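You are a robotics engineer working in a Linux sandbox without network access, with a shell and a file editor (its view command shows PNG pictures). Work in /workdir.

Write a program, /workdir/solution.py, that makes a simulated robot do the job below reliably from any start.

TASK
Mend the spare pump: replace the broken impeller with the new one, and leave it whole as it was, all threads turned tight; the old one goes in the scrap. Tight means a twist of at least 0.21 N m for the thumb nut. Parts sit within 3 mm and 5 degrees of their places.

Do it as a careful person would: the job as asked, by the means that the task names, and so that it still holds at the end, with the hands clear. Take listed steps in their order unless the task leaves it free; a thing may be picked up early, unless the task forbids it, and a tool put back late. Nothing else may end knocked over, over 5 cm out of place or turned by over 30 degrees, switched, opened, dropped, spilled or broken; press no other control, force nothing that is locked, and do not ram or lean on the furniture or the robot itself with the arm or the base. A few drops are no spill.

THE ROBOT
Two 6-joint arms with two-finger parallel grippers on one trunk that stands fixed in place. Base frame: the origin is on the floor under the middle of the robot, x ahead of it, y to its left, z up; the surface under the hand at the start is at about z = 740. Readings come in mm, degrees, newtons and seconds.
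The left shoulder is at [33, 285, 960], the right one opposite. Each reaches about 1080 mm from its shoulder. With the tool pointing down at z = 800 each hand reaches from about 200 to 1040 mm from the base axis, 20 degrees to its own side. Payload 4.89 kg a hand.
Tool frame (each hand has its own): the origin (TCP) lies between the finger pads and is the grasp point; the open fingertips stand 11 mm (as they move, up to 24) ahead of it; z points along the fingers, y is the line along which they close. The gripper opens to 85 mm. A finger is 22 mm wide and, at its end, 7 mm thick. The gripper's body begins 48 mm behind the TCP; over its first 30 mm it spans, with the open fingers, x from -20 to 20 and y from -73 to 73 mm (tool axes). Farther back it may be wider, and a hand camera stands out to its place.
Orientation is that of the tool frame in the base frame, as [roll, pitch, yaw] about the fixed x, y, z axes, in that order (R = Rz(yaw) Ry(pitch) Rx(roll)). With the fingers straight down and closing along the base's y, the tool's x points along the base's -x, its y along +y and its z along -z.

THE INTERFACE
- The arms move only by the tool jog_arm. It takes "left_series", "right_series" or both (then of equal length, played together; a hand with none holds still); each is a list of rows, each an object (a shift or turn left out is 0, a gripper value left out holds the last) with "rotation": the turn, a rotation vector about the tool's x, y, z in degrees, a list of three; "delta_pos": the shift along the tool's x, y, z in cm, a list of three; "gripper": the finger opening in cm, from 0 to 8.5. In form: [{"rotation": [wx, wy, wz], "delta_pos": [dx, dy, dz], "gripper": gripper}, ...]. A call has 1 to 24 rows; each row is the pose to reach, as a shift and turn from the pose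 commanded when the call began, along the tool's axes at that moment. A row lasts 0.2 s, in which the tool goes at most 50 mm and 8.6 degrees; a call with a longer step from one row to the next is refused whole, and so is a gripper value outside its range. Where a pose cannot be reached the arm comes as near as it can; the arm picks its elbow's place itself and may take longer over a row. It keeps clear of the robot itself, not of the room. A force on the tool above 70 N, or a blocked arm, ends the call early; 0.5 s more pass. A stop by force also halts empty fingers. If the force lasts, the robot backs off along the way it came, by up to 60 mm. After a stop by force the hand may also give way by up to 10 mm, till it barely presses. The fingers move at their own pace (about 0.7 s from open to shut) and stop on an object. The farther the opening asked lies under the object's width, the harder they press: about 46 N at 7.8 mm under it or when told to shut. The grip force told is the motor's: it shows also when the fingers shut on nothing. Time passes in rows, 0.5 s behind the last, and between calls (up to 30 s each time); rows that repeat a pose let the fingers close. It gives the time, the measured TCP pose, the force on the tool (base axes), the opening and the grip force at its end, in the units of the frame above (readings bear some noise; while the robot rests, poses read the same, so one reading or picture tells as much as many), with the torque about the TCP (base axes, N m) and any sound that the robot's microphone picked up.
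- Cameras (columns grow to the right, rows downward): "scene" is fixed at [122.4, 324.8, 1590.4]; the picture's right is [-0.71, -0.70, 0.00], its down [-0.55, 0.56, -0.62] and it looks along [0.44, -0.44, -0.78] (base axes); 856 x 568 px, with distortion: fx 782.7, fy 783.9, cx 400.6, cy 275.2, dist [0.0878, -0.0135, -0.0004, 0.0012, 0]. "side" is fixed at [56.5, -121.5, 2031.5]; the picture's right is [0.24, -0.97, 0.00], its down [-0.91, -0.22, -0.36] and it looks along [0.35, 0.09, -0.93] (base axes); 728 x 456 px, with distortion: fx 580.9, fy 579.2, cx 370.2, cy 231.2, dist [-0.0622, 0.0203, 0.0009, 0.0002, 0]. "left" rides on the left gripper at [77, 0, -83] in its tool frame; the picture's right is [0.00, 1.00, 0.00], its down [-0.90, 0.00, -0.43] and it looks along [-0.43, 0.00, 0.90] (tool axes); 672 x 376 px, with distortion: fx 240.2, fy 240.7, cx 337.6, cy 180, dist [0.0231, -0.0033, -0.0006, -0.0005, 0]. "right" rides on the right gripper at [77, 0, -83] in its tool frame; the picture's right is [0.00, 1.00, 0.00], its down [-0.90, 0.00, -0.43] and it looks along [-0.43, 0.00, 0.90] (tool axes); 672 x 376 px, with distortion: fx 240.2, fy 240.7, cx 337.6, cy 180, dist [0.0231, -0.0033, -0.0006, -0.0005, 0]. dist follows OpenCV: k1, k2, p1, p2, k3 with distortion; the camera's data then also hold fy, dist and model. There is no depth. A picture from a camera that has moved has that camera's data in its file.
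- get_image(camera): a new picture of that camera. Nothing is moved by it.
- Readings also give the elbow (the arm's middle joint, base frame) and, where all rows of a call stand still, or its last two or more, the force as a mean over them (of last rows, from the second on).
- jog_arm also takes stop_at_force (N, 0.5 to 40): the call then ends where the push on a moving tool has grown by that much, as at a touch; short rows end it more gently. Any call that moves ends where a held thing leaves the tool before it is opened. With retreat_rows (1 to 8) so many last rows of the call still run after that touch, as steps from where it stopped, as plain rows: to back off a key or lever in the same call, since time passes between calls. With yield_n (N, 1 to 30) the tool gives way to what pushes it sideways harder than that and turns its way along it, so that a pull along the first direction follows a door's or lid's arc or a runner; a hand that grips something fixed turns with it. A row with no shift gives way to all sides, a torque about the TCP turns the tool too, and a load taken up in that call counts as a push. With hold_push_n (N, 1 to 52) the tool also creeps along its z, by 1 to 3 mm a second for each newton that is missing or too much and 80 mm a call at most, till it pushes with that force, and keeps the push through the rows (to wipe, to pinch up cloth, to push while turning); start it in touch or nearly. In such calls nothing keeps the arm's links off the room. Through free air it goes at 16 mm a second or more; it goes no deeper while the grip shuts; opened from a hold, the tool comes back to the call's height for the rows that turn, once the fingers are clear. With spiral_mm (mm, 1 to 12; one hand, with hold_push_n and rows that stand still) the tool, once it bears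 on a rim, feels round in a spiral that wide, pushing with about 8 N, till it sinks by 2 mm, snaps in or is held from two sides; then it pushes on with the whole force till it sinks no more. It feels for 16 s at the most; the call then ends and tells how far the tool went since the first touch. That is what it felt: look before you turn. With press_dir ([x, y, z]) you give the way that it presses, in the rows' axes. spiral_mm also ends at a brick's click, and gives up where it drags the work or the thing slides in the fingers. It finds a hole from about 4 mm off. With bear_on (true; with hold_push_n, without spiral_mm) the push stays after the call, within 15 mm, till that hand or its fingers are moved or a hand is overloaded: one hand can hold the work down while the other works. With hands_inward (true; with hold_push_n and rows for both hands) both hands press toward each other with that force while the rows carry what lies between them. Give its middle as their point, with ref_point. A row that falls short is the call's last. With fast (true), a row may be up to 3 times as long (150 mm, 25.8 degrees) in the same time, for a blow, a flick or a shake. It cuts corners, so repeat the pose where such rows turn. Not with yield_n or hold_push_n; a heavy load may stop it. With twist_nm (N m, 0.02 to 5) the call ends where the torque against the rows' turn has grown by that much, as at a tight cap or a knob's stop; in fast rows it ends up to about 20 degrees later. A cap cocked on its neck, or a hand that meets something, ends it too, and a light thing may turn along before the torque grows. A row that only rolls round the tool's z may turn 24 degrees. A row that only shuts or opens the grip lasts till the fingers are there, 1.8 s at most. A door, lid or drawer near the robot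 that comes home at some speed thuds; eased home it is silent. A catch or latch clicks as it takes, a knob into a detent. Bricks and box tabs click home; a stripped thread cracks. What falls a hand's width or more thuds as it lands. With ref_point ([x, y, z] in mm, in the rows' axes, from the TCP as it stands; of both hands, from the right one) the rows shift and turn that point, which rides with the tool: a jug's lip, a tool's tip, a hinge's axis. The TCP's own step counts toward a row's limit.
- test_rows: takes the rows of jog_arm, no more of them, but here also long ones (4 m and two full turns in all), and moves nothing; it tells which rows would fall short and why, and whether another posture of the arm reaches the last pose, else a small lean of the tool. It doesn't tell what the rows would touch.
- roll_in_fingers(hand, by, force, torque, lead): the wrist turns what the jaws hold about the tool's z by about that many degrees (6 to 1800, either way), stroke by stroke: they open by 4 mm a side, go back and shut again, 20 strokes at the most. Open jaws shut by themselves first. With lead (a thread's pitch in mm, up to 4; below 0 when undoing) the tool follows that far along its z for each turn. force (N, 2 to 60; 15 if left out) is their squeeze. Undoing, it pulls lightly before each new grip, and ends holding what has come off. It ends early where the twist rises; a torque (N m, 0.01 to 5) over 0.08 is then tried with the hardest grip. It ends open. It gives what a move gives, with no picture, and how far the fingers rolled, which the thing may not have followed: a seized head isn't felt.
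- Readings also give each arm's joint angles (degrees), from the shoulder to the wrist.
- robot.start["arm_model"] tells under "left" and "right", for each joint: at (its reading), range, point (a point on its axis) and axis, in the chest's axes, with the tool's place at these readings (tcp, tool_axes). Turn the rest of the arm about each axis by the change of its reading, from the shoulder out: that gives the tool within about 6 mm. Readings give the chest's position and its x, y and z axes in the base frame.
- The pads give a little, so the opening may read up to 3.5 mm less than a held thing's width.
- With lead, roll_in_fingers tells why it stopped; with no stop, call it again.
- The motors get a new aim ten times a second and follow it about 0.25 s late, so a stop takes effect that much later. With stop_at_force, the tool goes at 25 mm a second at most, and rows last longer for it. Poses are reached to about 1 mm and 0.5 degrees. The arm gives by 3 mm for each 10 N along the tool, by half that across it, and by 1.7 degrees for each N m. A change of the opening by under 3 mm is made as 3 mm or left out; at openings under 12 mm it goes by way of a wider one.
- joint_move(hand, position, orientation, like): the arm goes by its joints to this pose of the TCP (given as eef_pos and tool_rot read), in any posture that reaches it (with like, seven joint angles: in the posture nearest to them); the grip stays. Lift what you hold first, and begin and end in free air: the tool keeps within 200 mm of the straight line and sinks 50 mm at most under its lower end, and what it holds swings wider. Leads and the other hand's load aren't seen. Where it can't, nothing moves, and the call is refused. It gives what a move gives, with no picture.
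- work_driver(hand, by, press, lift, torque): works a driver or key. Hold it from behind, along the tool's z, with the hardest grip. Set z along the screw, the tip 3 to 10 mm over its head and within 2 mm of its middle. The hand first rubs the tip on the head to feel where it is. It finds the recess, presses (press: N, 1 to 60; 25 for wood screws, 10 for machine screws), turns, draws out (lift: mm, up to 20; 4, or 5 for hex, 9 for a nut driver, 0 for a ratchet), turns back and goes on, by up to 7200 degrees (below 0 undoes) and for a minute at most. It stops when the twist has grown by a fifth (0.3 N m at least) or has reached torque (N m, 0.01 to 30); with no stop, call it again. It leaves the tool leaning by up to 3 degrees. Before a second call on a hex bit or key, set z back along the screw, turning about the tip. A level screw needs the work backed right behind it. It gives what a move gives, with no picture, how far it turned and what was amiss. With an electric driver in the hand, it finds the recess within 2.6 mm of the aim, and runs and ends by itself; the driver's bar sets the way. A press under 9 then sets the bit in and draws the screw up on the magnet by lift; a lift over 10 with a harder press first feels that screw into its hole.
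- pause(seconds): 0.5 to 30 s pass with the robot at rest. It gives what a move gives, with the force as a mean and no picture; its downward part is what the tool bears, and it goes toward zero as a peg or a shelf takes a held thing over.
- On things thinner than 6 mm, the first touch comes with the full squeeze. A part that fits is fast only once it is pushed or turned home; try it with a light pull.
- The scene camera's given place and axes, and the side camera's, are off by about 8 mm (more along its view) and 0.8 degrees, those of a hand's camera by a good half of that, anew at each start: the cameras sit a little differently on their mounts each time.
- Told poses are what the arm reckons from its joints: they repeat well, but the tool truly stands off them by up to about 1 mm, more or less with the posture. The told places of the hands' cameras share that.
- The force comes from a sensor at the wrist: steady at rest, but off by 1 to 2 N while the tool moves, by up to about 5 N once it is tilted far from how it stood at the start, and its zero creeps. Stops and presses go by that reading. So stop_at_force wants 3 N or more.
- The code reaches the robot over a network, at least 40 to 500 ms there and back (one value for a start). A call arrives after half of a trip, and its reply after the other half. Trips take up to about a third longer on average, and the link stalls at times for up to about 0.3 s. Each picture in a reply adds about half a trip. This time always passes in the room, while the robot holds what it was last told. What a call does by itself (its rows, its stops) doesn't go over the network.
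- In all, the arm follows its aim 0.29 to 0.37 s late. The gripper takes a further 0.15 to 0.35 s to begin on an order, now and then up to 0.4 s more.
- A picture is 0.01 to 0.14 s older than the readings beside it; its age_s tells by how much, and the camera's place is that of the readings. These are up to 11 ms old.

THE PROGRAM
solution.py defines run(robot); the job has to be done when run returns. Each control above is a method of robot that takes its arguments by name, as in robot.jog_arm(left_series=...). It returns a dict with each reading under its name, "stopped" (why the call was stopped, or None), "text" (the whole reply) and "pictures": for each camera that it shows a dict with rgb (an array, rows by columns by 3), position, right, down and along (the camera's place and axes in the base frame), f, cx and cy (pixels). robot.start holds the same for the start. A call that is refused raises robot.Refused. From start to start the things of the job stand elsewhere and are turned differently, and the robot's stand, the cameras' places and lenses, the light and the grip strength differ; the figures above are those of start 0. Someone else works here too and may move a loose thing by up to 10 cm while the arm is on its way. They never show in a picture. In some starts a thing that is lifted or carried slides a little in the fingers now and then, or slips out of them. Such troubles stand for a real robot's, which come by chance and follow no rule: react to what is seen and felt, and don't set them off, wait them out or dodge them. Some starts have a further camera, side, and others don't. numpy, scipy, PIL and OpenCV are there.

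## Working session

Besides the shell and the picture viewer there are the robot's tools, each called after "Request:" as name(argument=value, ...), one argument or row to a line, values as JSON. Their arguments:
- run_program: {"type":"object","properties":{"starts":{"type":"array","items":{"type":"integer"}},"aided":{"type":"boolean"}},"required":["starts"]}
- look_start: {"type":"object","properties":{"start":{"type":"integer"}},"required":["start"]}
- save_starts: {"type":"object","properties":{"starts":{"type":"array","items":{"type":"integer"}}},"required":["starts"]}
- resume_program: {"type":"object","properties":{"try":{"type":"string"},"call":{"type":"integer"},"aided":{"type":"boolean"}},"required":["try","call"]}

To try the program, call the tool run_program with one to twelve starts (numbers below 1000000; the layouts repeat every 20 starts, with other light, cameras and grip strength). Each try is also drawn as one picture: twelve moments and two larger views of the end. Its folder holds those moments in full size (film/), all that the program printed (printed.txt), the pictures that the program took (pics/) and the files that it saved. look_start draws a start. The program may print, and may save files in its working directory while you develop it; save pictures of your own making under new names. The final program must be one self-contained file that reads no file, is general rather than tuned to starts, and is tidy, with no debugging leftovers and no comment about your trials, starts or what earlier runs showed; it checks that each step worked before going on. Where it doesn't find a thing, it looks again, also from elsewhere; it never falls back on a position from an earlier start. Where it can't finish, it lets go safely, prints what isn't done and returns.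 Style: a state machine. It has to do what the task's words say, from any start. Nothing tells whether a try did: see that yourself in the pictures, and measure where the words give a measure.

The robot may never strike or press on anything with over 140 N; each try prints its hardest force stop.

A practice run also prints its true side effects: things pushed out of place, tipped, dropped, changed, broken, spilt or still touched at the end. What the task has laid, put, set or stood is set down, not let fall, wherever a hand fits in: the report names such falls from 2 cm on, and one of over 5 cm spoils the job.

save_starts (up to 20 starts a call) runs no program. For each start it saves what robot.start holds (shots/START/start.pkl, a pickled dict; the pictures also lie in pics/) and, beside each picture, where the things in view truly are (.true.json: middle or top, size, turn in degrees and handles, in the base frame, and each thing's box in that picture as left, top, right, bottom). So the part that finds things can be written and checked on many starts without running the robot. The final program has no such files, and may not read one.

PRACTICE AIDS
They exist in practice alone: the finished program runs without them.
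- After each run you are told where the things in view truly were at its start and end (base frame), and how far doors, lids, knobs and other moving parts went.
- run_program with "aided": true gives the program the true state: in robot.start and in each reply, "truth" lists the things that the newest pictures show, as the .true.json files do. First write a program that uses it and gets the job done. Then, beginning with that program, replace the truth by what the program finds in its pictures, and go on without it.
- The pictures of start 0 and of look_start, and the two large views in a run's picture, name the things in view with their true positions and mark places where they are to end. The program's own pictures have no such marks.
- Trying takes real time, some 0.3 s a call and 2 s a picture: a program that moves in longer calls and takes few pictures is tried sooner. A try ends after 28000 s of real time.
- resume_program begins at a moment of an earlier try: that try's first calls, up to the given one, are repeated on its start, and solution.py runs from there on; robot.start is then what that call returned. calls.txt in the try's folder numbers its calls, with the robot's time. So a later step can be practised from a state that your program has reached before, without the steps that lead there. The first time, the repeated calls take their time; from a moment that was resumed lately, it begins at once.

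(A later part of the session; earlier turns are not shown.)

View /workdir/v/a.png

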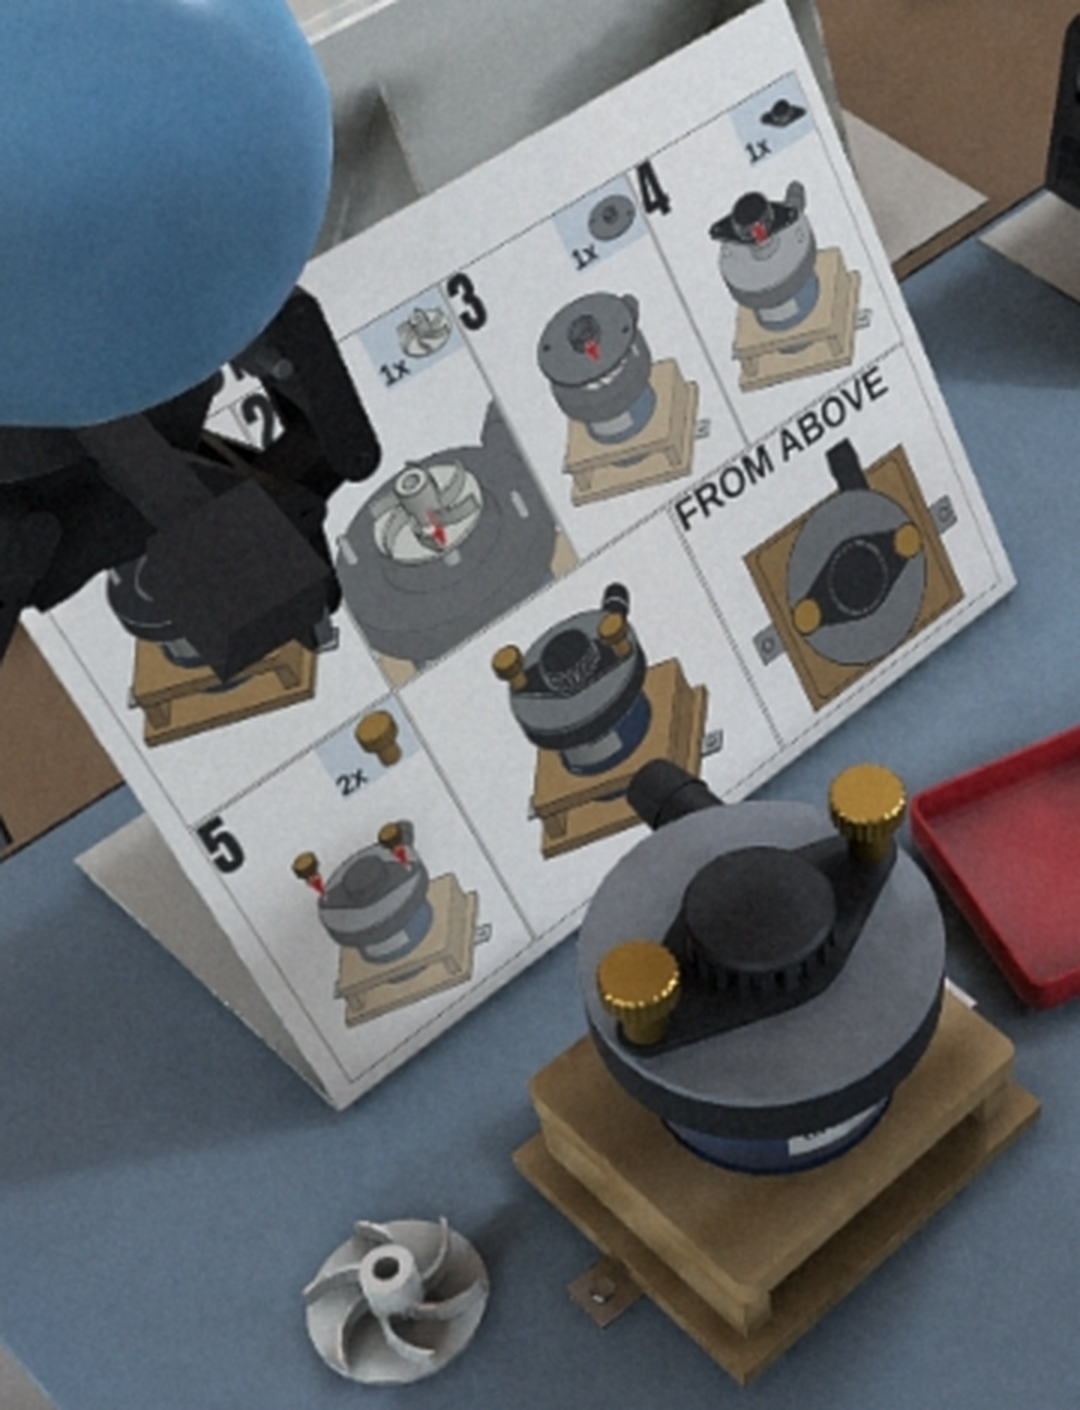

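View /workdir/v/scene0.png

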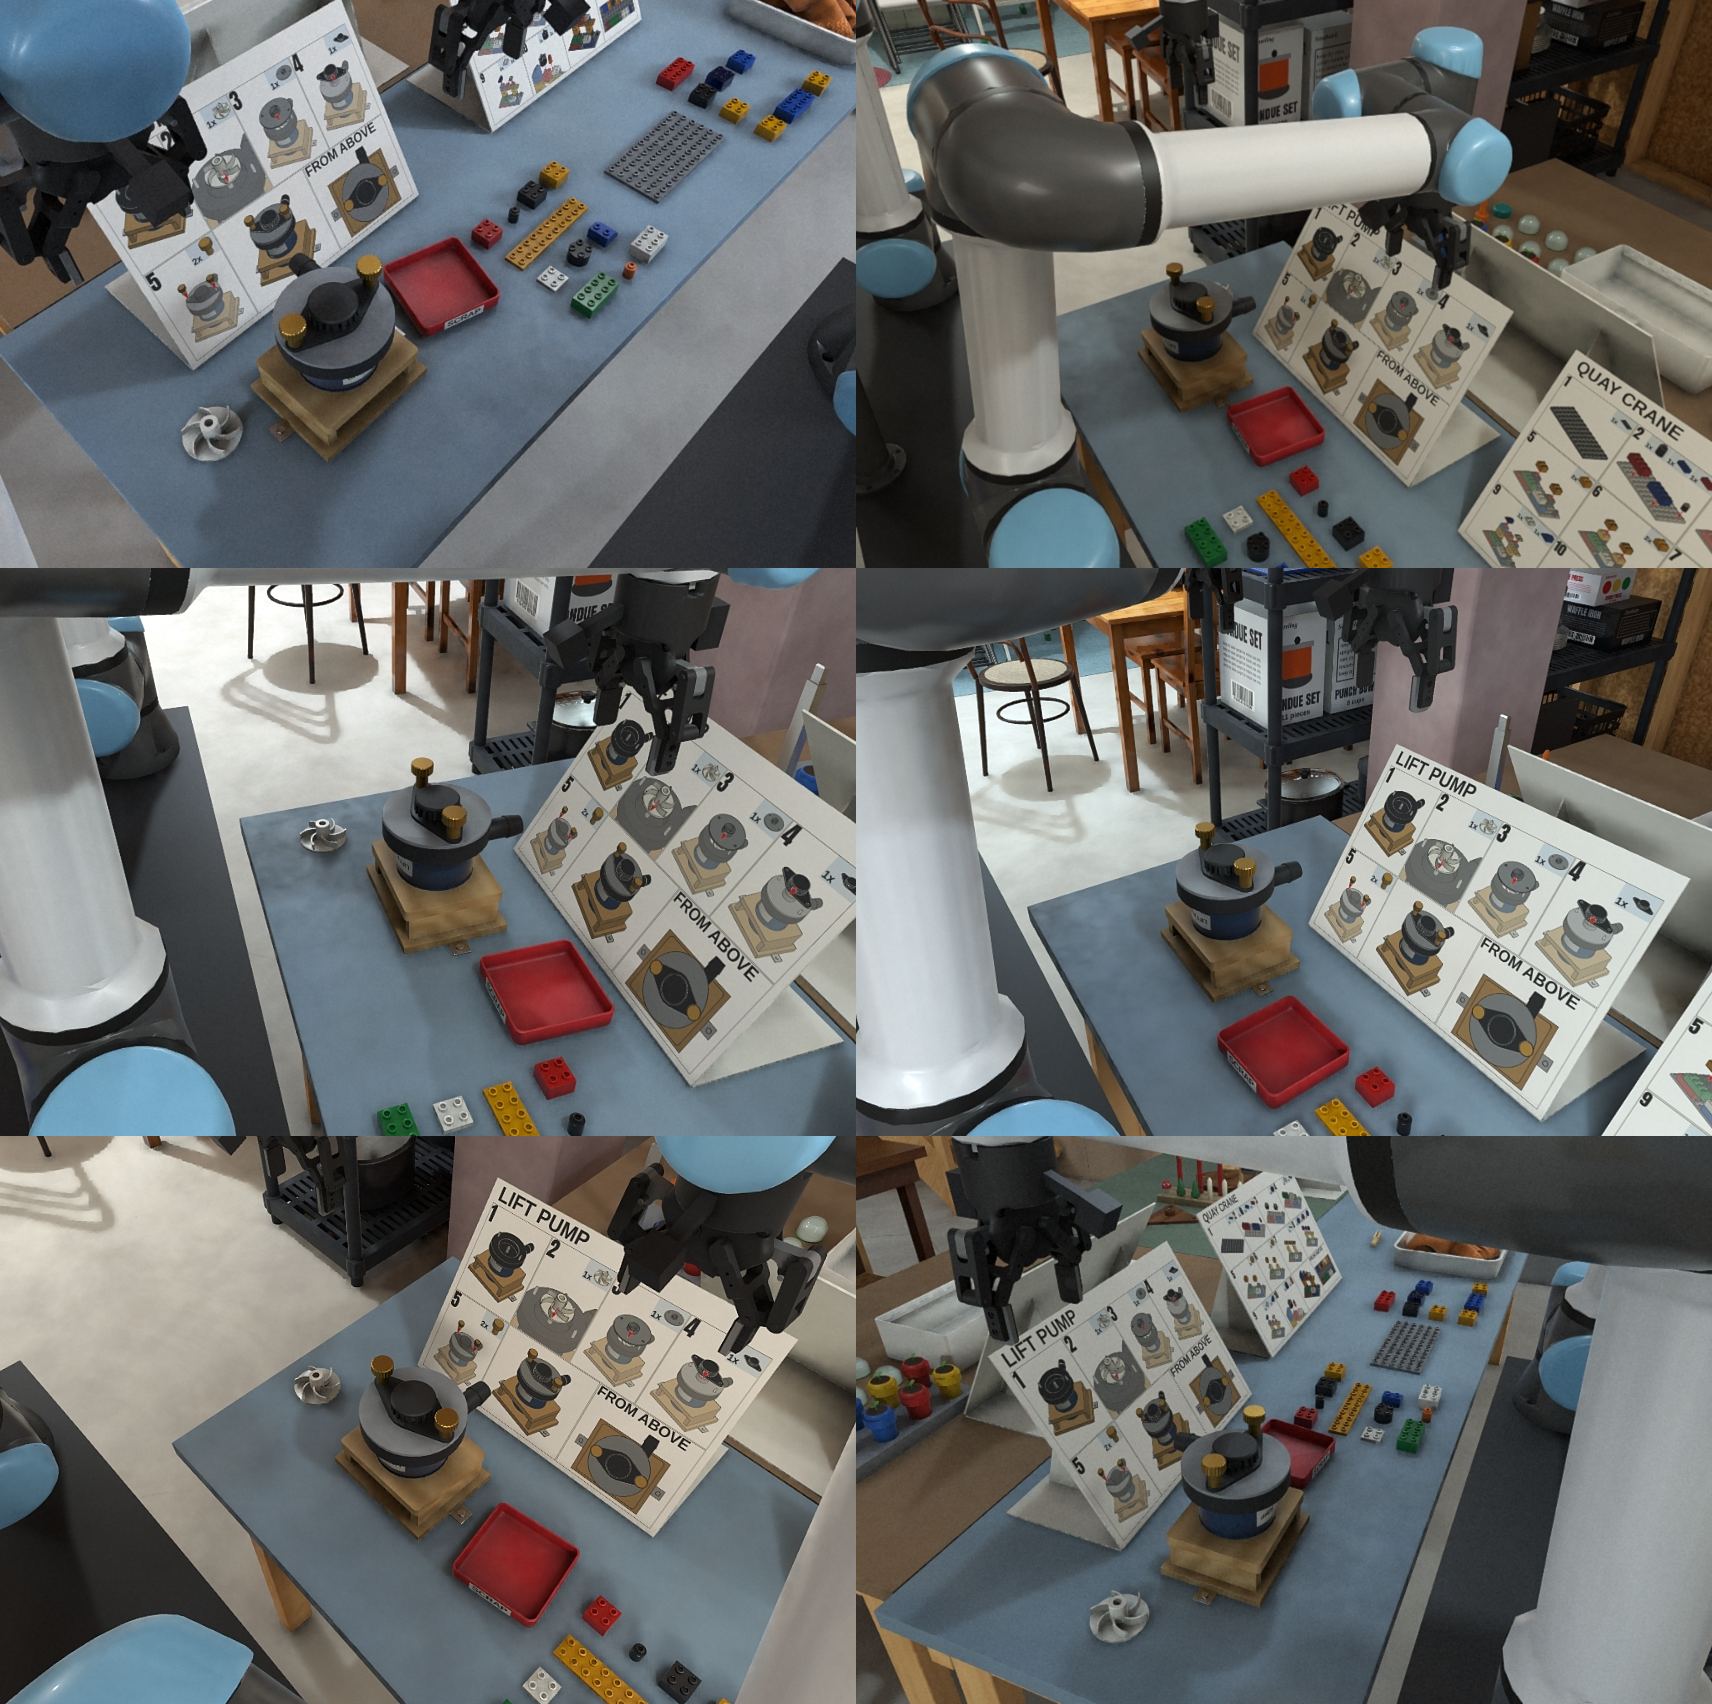

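```bash
cd /workdir; python3 -c "
import json,glob,pickle
for s in range(20):
    d=pickle.load(open(f'shots/{s}/start.pkl','rb'))
    T={}
    for f in glob.glob(f'shots/{s}/pics/*.true.json'):
        for t in json.load(open(f))['things']:
            T.setdefault(t['name'],set()).add((tuple(t.get('centre',t.get('top'))),t['yaw']))
    p=list(T['pump cover'])[0][0]
    rel=lambda n:[(int(c[0]-p[0]),int(c[1]-p[1]),int(y)) for c,y in T.get(n,[])]
    print(s,p,list(T['pump cover'])[0][1],'imp',rel('new impeller'),'scrap',rel('scrap'),'leaf',rel('leaflet'),list(d['pictures']), d['pictures']['left']['f'],[n for n in T if 'brick' not in n and 'plate' not in n and n not in ('pump cover','new impeller','scrap','scrap tray','leaflet','thumb nut','intake strainer')])
"
python3 -c "
from PIL import Image
ims=[Image.open(f'shots/{s}/pics/000_scene.png').convert('RGB') for s in range(6,20)]
M=Image.new('RGB',(428*4,284*4))
for i,im in enumerate(ims):
    M.paste(im.resize((428,284),Image.LANCZOS),((i%4)*428,(i//4)*284))
M.save('v/a.png')
ims=[Image.open(f'shots/{s}/pics/000_left.png').convert('RGB') for s in range(20)]
M=Image.new('RGB',(420*4,235*5))
for i,im in enumerate(ims):
    M.paste(im.resize((420,235),Image.LANCZOS),((i%4)*420,(i//4)*235))
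M.save('v/b.png')
"
```

```text
0 (520.0, 10.0, 890.0) -90.0 imp [(55, 155, 178)] scrap [(5, -192, -107)] leaf [(240, -90, -89)] ['scene', 'right', 'left', 'side'] 240.2 []
1 (420.0, 10.0, 890.0) -90.0 imp [(131, 165, -36)] scrap [(42, -196, -94)] leaf [(466, -305, 90), (237, -180, -88)] ['scene', 'right', 'left', 'side'] 240.2 []
2 (420.0, 10.0, 890.0) -90.0 imp [(-109, 178, 123)] scrap [(64, -200, -92)] leaf [(246, -145, -89)] ['scene', 'right', 'left', 'side'] 240.2 []
3 (420.0, 10.0, 890.0) -90.0 imp [(63, 187, 68)] scrap [(-40, -209, -86)] leaf [(238, -219, -88)] ['scene', 'right', 'left', 'side'] 240.2 []
4 (470.0, 60.0, 890.0) -90.0 imp [(-2, 205, -158)] scrap [(-5, -195, -80)] leaf [(242, -75, -87)] ['scene', 'right', 'left', 'side'] 240.2 []
5 (420.0, 10.0, 890.0) -90.0 imp [(78, 166, -32)] scrap [(13, -202, -96)] leaf [(234, -138, -90)] ['scene', 'right', 'left', 'side'] 240.2 []
6 (520.0, 10.0, 890.0) -90.0 imp [(-42, 223, -176)] scrap [(23, -200, -104)] leaf [(230, -98, -89)] ['scene', 'right', 'left', 'side'] 240.2 []
7 (420.0, -40.0, 890.0) -90.0 imp [(-3, 192, 136)] scrap [(18, -184, -169)] leaf [(466, -305, 90), (235, -101, -90)] ['scene', 'right', 'left', 'side'] 240.2 []
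8 (520.0, -90.0, 890.0) -90.0 imp [(-131, 115, 69)] scrap [(-60, -197, -67)] leaf [(240, -177, -90)] ['scene', 'right', 'left', 'side'] 240.2 []
9 (420.0, 10.0, 890.0) -90.0 imp [(61, 148, 134)] scrap [(17, -193, -100)] leaf [(251, -128, -89)] ['scene', 'right', 'left', 'side'] 240.2 []
10 (470.0, 10.0, 890.0) -90.0 imp [(22, 179, 144)] scrap [(0, -213, -85)] leaf [(251, -102, -92)] ['scene', 'right', 'left', 'side'] 240.2 []
11 (420.0, 10.0, 890.0) -90.0 imp [(-126, 169, -14)] scrap [(-3, -188, -72)] leaf [(244, -156, -91)] ['scene', 'right', 'left', 'side'] 240.2 []
12 (470.0, 60.0, 890.0) -90.0 imp [(-133, 101, -116)] scrap [(-1, -206, -79)] leaf [(246, -192, -90)] ['scene', 'right', 'left', 'side'] 240.2 []
13 (520.0, 10.0, 890.0) -90.0 imp [(47, 189, -74)] scrap [(-8, -205, -78)] leaf [(230, -123, -91), (466, -305, 90)] ['scene', 'right', 'left', 'side'] 240.2 []
14 (420.0, 10.0, 890.0) -90.0 imp [(55, 183, 9)] scrap [(-42, -186, -90)] leaf [(245, -76, -89)] ['scene', 'right', 'left', 'side'] 240.2 []
15 (420.0, 10.0, 890.0) -90.0 imp [(80, 175, -158)] scrap [(51, -177, -80)] leaf [(254, -120, -90)] ['scene', 'right', 'left', 'side'] 240.2 []
16 (470.0, -40.0, 890.0) -90.0 imp [(57, 160, 81)] scrap [(52, -213, -85)] leaf [(245, -179, -89)] ['scene', 'right', 'left', 'side'] 240.2 []
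17 (420.0, 10.0, 890.0) -90.0 imp [(60, 176, -109)] scrap [(47, -203, -82)] leaf [(248, -64, -92)] ['scene', 'right', 'left', 'side'] 240.2 []
18 (420.0, 10.0, 890.0) -90.0 imp [(174, 160, -92)] scrap [(56, -187, -72)] leaf [(466, -305, 90), (250, -134, -89)] ['scene', 'right', 'left', 'side'] 240.2 []
19 (420.0, 10.0, 890.0) -90.0 imp [(32, 173, -133)] scrap [(4, -193, -93)] leaf [(240, -130, -93)] ['scene', 'right', 'left', 'side'] 240.2 []
```

View /workdir/v/a.png

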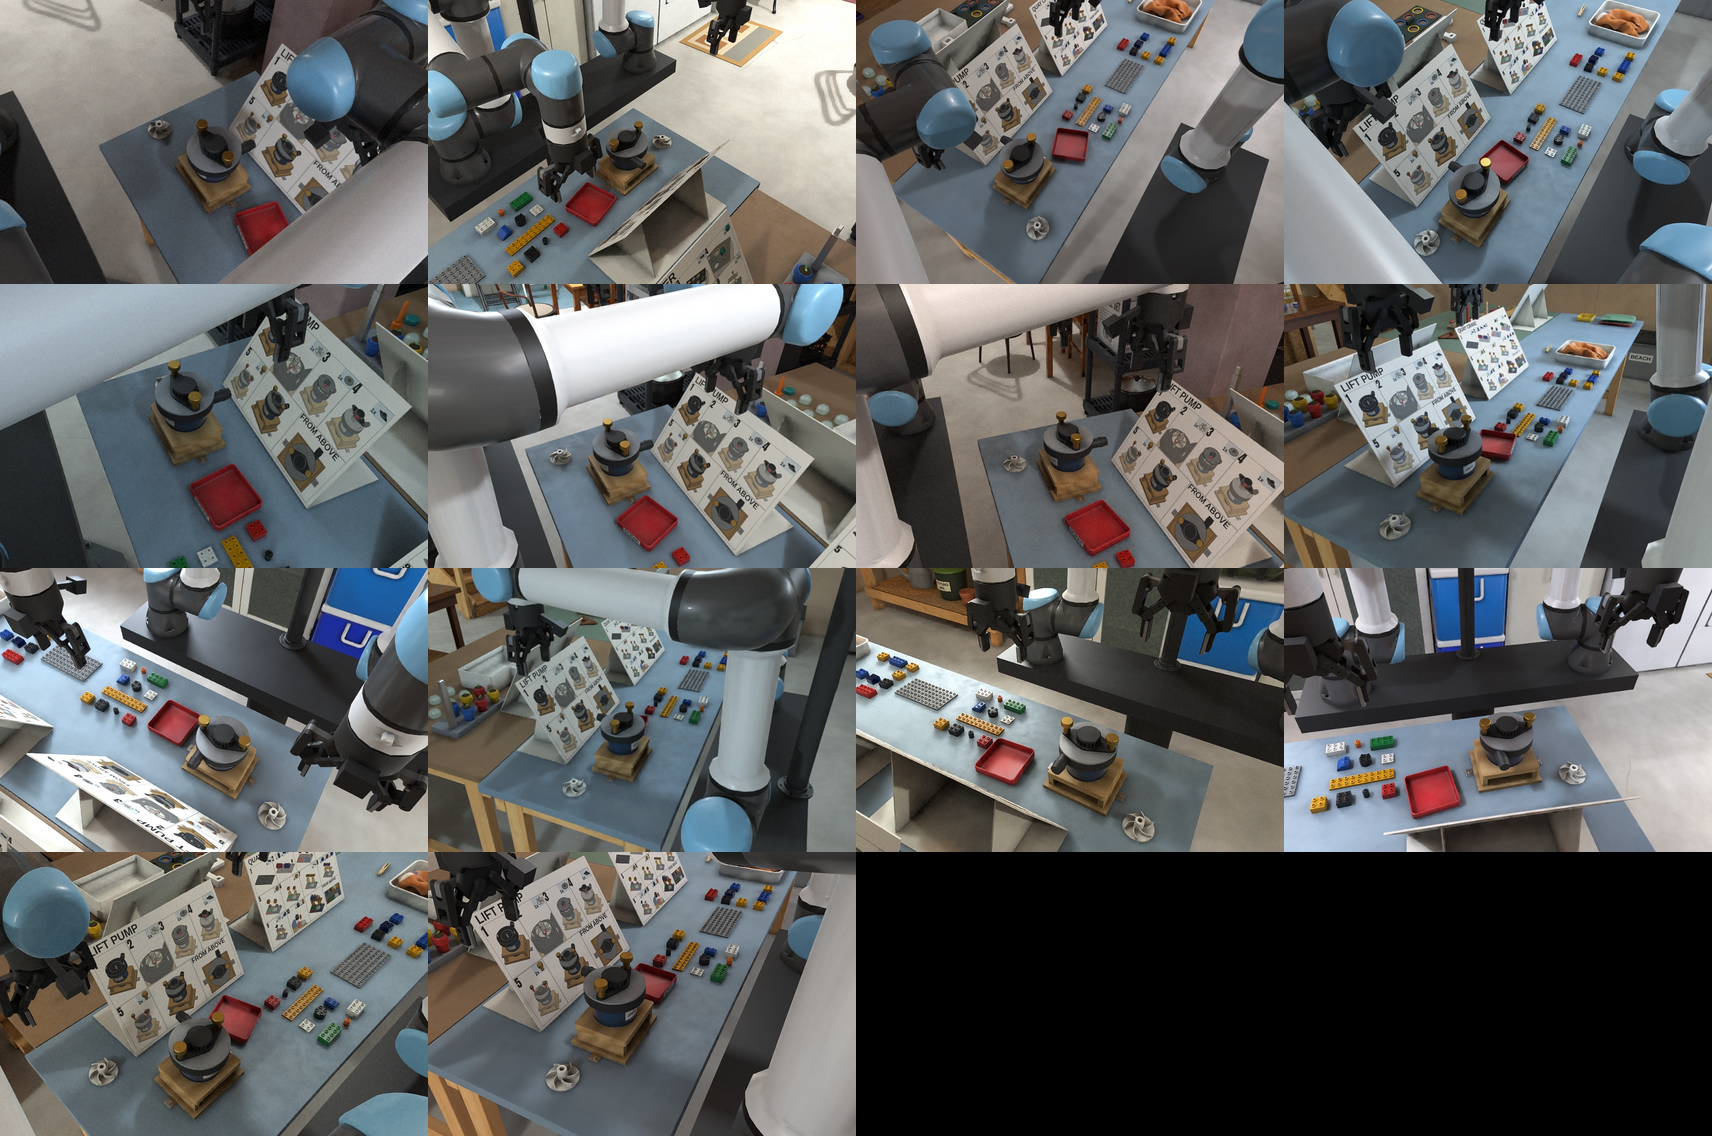

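View /workdir/v/b.png

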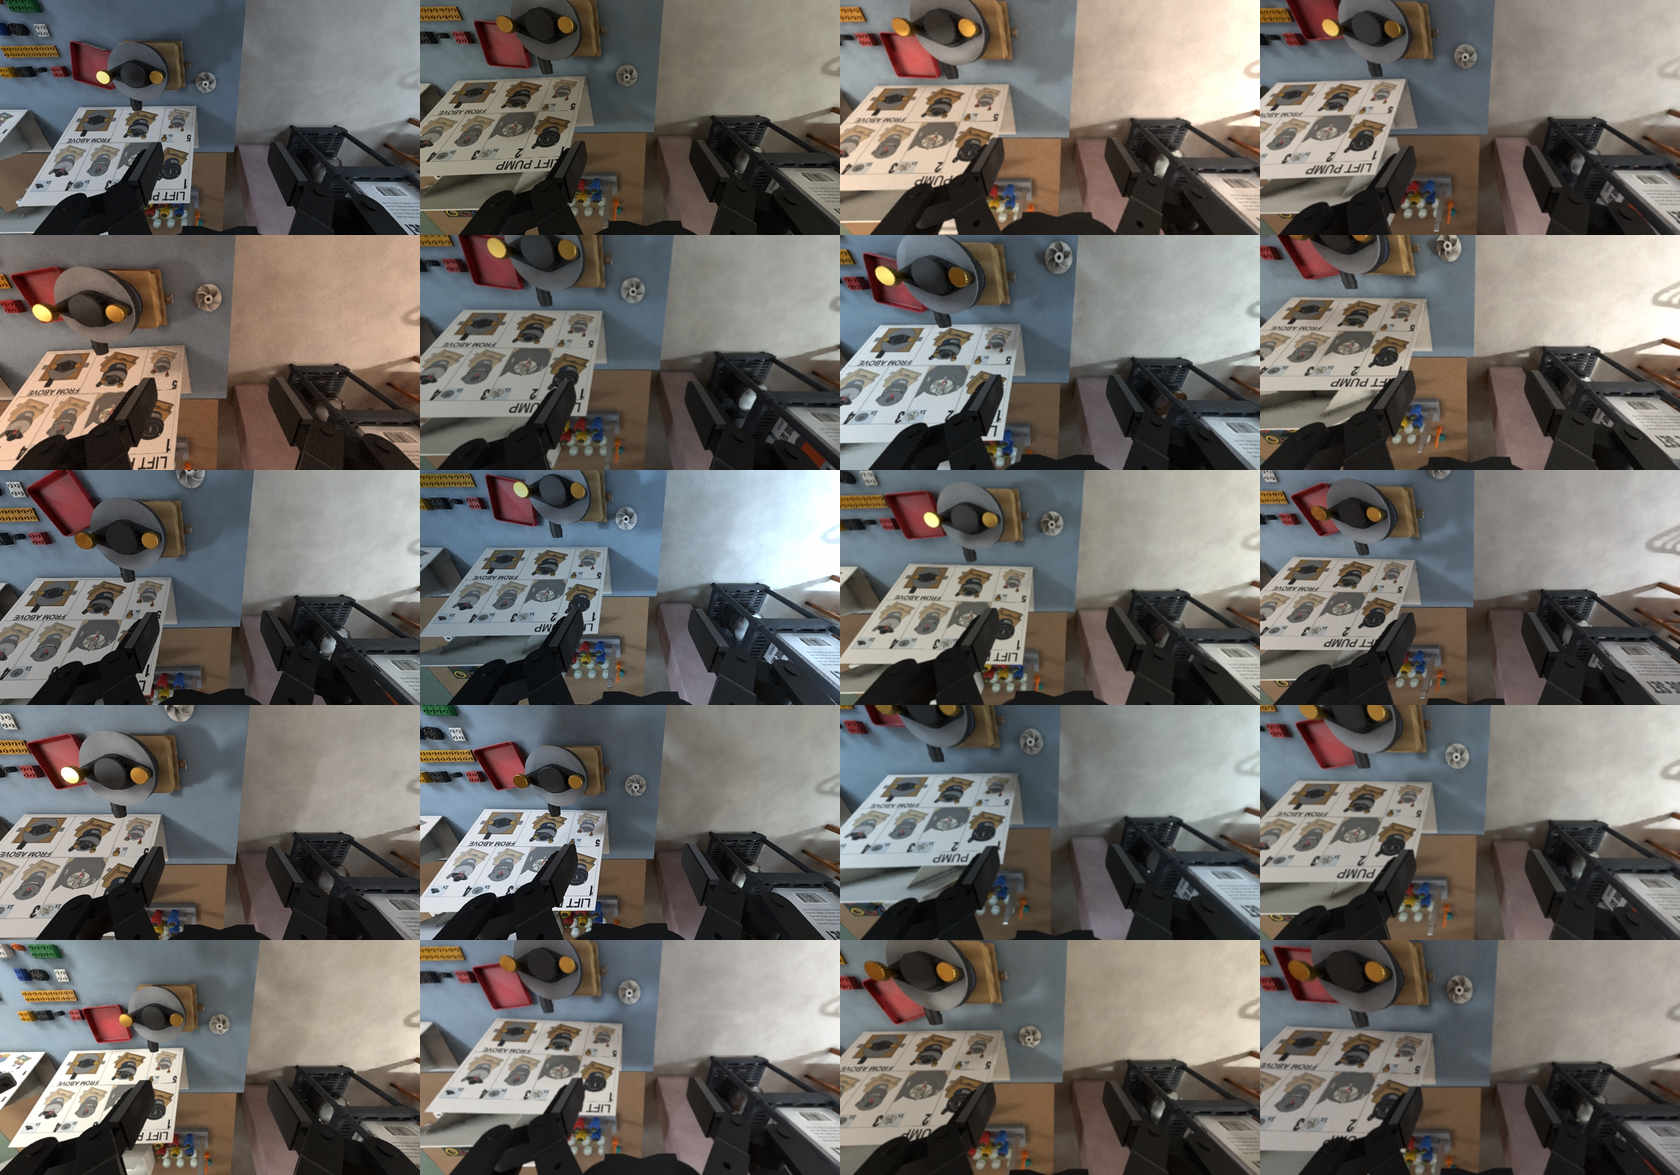

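```bash
mkdir -p /workdir/dev; cd /workdir; cat > dev/base.py <<'EOF'
import numpy as np, cv2
from scipy.spatial.transform import Rotation as Rot

def down(yaw=0.0, pitch=0.0):
    """Tool axes: fingers down, turned by yaw about the vertical; pitch>0 swings the fingers toward the camera's far side."""
    return (Rot.from_euler('z', yaw, degrees=True) * Rot.from_euler('y', 180 - pitch, degrees=True)).as_matrix()

class Arm:
    def __init__(s, robot, side):
        s.robot, s.side = robot, side
        s.take(robot.start)
    def take(s, r):
        s.r = r
        k = s.side
        s.p = np.array(r[k + '_eef_pos'], float)
        s.R = Rot.from_euler('xyz', r[k + '_tool_rot'], degrees=True).as_matrix()
        s.f = np.array(r[k + '_wrist_force'], float)
        s.t = np.array(r[k + '_torque'], float)
        s.w = r[k + '_grip_width']; s.g = r[k + '_finger_force']
        return r
    def show(s, tag=''):
        r = s.r
        print(tag, 't', r['time'], 'p', s.p, 'rot', r[s.side + '_tool_rot'], 'F', s.f, 'T', s.t, 'w', s.w, 'g', s.g, 'stop', r['stopped'], flush=True)
    def jog(s, rows, **kw):
        return s.take(s.robot.jog_arm(**{s.side + '_series': rows}, **kw))
    def move(s, p=None, R=None, grip=None, step=40, turn=8, hold=0, **kw):
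        p = s.p if p is None else np.array(p, float)
        R = s.R if R is None else R
        while True:
            d = s.R.T @ (p - s.p)
            w = Rot.from_matrix(s.R.T @ R).as_rotvec(degrees=True)
            n = max(1, int(np.ceil(max(np.linalg.norm(d) / step, np.linalg.norm(w) / turn))))
            m = min(n, 24 - hold)
            rows = [dict(delta_pos=list(d * (i + 1) / n / 10), rotation=list(w * (i + 1) / n)) for i in range(m)]
            rows += [dict(rows[-1]) for _ in range(hold)]
            if grip is not None:
                for r in rows: r['gripper'] = grip / 10
            r = s.jog(rows, **kw)
            if m == n or r['stopped']: return r
    def grip(s, w, n=1):
        return s.jog([dict(gripper=w / 10)] * n)
    def pic(s, cam=None):
        r = s.robot.get_image(camera=cam or s.side)
        return r['pictures'][cam or s.side]
EOF
cat > dev/e1.py <<'EOF'
def run(robot):
    L = Arm(robot, 'left'); Rr = Arm(robot, 'right')
    T = {t['name']: t for t in robot.start['truth']} if isinstance(robot.start['truth'], list) else robot.start['truth']
    print(type(robot.start['truth']), list(T))
    c = np.array(T['pump cover']['centre']); imp = np.array(T['new impeller']['centre'])
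    r = Rr.move([450, -400, 1100]); Rr.show('R'); print(r['text'], list(r), list(r.get('pictures', {})))
    L.move([c[0], c[1], 1100], down()); L.show(); L.pic()
    L.move([c[0], c[1], 990], down()); L.show(); L.pic()
    L.move([c[0], c[1], 950], down()); L.show(); L.pic()
    L.move([c[0], c[1], 980], down(90)); L.show(); L.pic()
    L.move([c[0], c[1], 980], down(-90)); L.show(); L.pic()
    L.move([c[0]+60, c[1]-90, 1020], down(0,30)); L.show(); L.pic()
    L.move([c[0]+120, c[1]+20, 990], down(0,30)); L.show(); L.pic()
    L.move([c[0]-20, c[1]+160, 1020], down(0)); L.show()
    L.move([imp[0], imp[1], 900], down(0)); L.show(); L.pic()
    L.move([imp[0], imp[1], 820], down(0)); L.show(); L.pic()
    L.move([imp[0]+40, imp[1]+10, 800], down(0)); L.show(); L.pic()
    L.move([imp[0], imp[1], 1000], down(0)); L.show()
    L.move([c[0]-90, c[1], 1000], down(0,40)); L.show(); L.pic()
    L.move([c[0]-90, c[1], 900], down(0,55)); L.show(); L.pic()
EOF
cat dev/base.py dev/e1.py > solution.py
```

```text
(no output)
```

Request:
run_program(
  starts=[0],
  aided=true,
)

```text
start 0: the program ran to its end; ended at 35 s after 27 calls; force stops 0; side effects: none; picture: runs/002_start0/film.png
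truly, at the start (base frame, mm): new impeller middle [575.0, 165.0, 754.0], turned 178.0 degrees; pump cover middle [520.0, 10.0, 890.0], turned -90.0 degrees; intake strainer middle [520.0, 10.0, 897.0], turned -90.0 degrees; thumb nut middle [520.0, 66.0, 907.0], turned -90.0 degrees; thumb nut middle [520.0, -46.0, 907.0], turned -90.0 degrees; scrap top [525.0, -182.0, 744.0], turned -107.0 degrees; scrap tray middle [525.0, -182.0, 752.0], turned -107.0 degrees; red two-by-two brick middle [541.0, -299.0, 752.0], turned 91.0 degrees; black round brick middle [536.0, -354.0, 752.0], turned 87.0 degrees; white two-by-two building plate middle [426.0, -303.0, 745.0], turned 91.0 degrees; yellow two-by-ten building plate middle [483.0, -367.0, 745.0], turned -88.0 degrees; black round brick middle [425.0, -361.0, 752.0], turned 85.0 degrees; leaflet middle [760.0, -80.0, 873.0], turned -89.0 degrees; green two-by-four brick middle [368.0, -318.0, 752.0], turned -89.0 degrees; black two-by-two brick middle [543.0, -405.0, 752.0], turned 92.0 degrees; blue two-by-two sloped brick middle [425.0, -419.0, 752.0], turned -89.0 degrees
truly, at the end (base frame, mm): new impeller middle [575.0, 165.0, 754.0], turned 178.0 degrees; pump cover middle [520.0, 10.0, 890.0], turned -90.0 degrees; intake strainer middle [520.0, 10.0, 897.0], turned -90.0 degrees; thumb nut middle [520.0, 66.0, 907.0], turned -90.0 degrees; thumb nut middle [520.0, -46.0, 907.0], turned -90.0 degrees; scrap top [525.0, -182.0, 744.0], turned -107.0 degrees; scrap tray middle [525.0, -182.0, 752.0], turned -107.0 degrees; leaflet middle [760.0, -80.0, 873.0], turned -89.0 degrees; white two-by-two building plate middle [426.0, -303.0, 745.0], turned 91.0 degrees; black round brick middle [425.0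, -361.0, 752.0], turned 85.0 degrees; blue two-by-two sloped brick middle [425.0, -419.0, 752.0], turned -89.0 degrees; yellow two-by-ten building plate middle [483.0, -367.0, 745.0], turned -88.0 degrees; red two-by-two brick middle [541.0, -299.0, 752.0], turned 91.0 degrees; black two-by-two brick middle [543.0, -405.0, 752.0], turned 92.0 degrees; orange round brick middle [358.0, -385.0, 752.0], turned 96.0 degrees; white two-by-three brick middle [367.0, -443.0, 752.0], turned -87.0 degrees
ist_force: [0.1, 0.6, 0.8]
right_torque: [-0.06, 0.03, -0.02]
right_grip_width: 85.0
right_finger_force: 0.1
right_joint angles: [-17.3, -17.2, 0.0, 110.7, 93.6, 89.7, -17.3]
right_elbow: [-57.9, -375.9, 1365.9]
right joints allow a turn about the tool's z of: [190.0, -150.0]
chest position: [-0.0, 0.0, 959.9]
chest axes: [[1.0, -0.0001, 0.0], [0.0001, 1.0, -0.0001], [0.0, 0.0001, 1.0]] ['stopped', 'text', 'time', 'left_eef_pos', 'left_tool_rot', 'left_wrist_force', 'left_torque', 'left_grip_width', 'left_finger_force', 'left_joint angles', 'left_elbow', 'right_eef_pos', 'right_tool_rot', 'right_wrist_force', 'right_torque', 'right_grip_width', 'right_finger_force', 'right_joint angles', 'right_elbow', "right joints allow a turn about the tool's z of", 'chest position', 'chest axes', 'truth', 'pictures'] []
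 t 3.7 p [ 520.1    9.7 1099.6] rot [179.9, 0.0, -180.0] F [ 0.4  0.4 -0.1] T [-0.07  0.06 -0.01] w 85.0 g 0.1 stop None
 t 5.5 p [519.6  10.8 990.2] rot [-180.0, 0.0, -180.0] F [0.2 0.  0.3] T [-0.01  0.02  0.01] w 85.0 g 0.1 stop None
 t 7.2 p [520.6   9.8 949.7] rot [-180.0, 0.0, -180.0] F [ 0.7 -0.2  0.1] T [ 0.02  0.11 -0.01] w 85.0 g 0.1 stop None
 t 10.7 p [519.7  10.  980.9] rot [-179.9, 0.1, -89.8] F [ 0.2 -0.6 -0.1] T [ 0.08  0.04 -0.01] w 85.0 g 0.1 stop None
 t 13.5 p [520.3  10.4 980.2] rot [179.7, 0.1, -33.5] F [ 0.2 -0.4  0.1] T [0.05 0.03 0.  ] w 85.0 g 0.0 stop None
 t 18.5 p [ 579.8  -80.2 1020.2] rot [179.7, 30.1, 179.7] F [-1.8  0.   0.3] T [-0.01 -0.21 -0.02] w 85.0 g 0.1 stop None
 t 20.5 p [640.4  30.1 989.7] rot [-179.9, 30.1, 179.8] F [-1.8  0.1  0.8] T [-0.01 -0.16 -0.01] w 85.0 g 0.0 stop None
 t 22.9 p [ 499.1  169.1 1019.2] rot [-179.6, 0.2, -179.9] F [-0.2 -0.7  0.4] T [ 0.11 -0.01 -0.01] w 85.0 g 0.0 stop None
 t 24.6 p [574.1 165.8 900.2] rot [179.7, -0.5, -179.9] F [-0.6 -0.8  1. ] T [ 0.1  -0.09  0.01] w 85.0 g 0.1 stop None
 t 26.4 p [575.7 164.7 818.9] rot [-179.9, -0.1, -179.9] F [ 0.4 -0.2  0.5] T [ 0.03  0.06 -0.01] w 85.0 g 0.0 stop None
 t 28.0 p [615.7 175.6 801.4] rot [-179.9, 0.2, -179.9] F [-0.1 -0.8  0.2] T [ 0.09 -0.02  0.  ] w 85.0 g 0.0 stop None
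 t 30.5 p [ 573.3  164.3 1000. ] rot [179.8, 0.4, 179.7] F [-0.1 -0.4 -0.4] T [ 0.07 -0.01  0.  ] w 85.0 g 0.1 stop None
 t 32.6 p [ 430.5    9.8 1000. ] rot [179.9, 39.8, -179.8] F [-2.2  0.4  0.4] T [-0.03 -0.21 -0.06] w 85.0 g 0.1 stop None
 t 34.4 p [430.6   9.8 900.6] rot [-179.5, 54.8, -179.5] F [-2.6 -0.6  1.1] T [ 0.07 -0.11  0.05] w 85.0 g 0.1 stop None
```

```bash
cd /workdir; ls runs/002_start0 runs/002_start0/pics; cat runs/002_start0/calls.txt | cut -c1-150 | head -8; cat > dev/mont.py <<'EOF'
import sys
from PIL import Image, ImageDraw
def mont(files, out='v/a.png', cols=2, scale=1.0, crop=None):
    ims=[Image.open(f).convert('RGB') for f in files]
    if crop: ims=[i.crop(crop) for i in ims]
    w,h=int(ims[0].width*scale),int(ims[0].height*scale)
    M=Image.new('RGB',(w*cols,h*((len(ims)+cols-1)//cols)))
    for i,im in enumerate(ims):
        im=im.resize((w,h),Image.LANCZOS); ImageDraw.Draw(im).text((3,3),files[i].split('/')[-1],fill=(255,255,0))
        M.paste(im,((i%cols)*w,(i//cols)*h))
    M.save(out)
if __name__=='__main__':
    out,cols,scale,crop=sys.argv[1:5]
    mont(sys.argv[5:],out,int(cols),float(scale),None if crop=='-' else tuple(map(int,crop.split(','))))
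EOF
python3 dev/mont.py v/a.png 2 1.2 - $(ls runs/002_start0/pics/*left.png | tail -12 | head -6); python3 dev/mont.py v/b.png 2 1.2 - $(ls runs/002_start0/pics/*left.png | tail -6)
```

```text
runs/002_start0:
calls.txt
film
film.png
pics
printed.txt
solution.py

runs/002_start0/pics:
000_left.json
000_left.png
000_right.json
000_right.png
000_scene.json
000_scene.png
000_side.json
000_side.png
003_left.json
003_left.png
006_left.json
006_left.png
008_left.json
008_left.png
011_left.json
011_left.png
013_left.json
013_left.png
016_left.json
016_left.png
018_left.json
018_left.png
022_left.json
022_left.png
024_left.json
024_left.png
026_left.json
026_left.png
030_left.json
030_left.png
032_left.json
032_left.png
1 1.8 s jog_arm
2 3.7 s jog_arm
3 4.0 s get_image
4 5.5 s jog_arm
5 5.8 s get_image
6 7.2 s jog_arm
7 7.4 s get_image
8 10.7 s jog_arm
```

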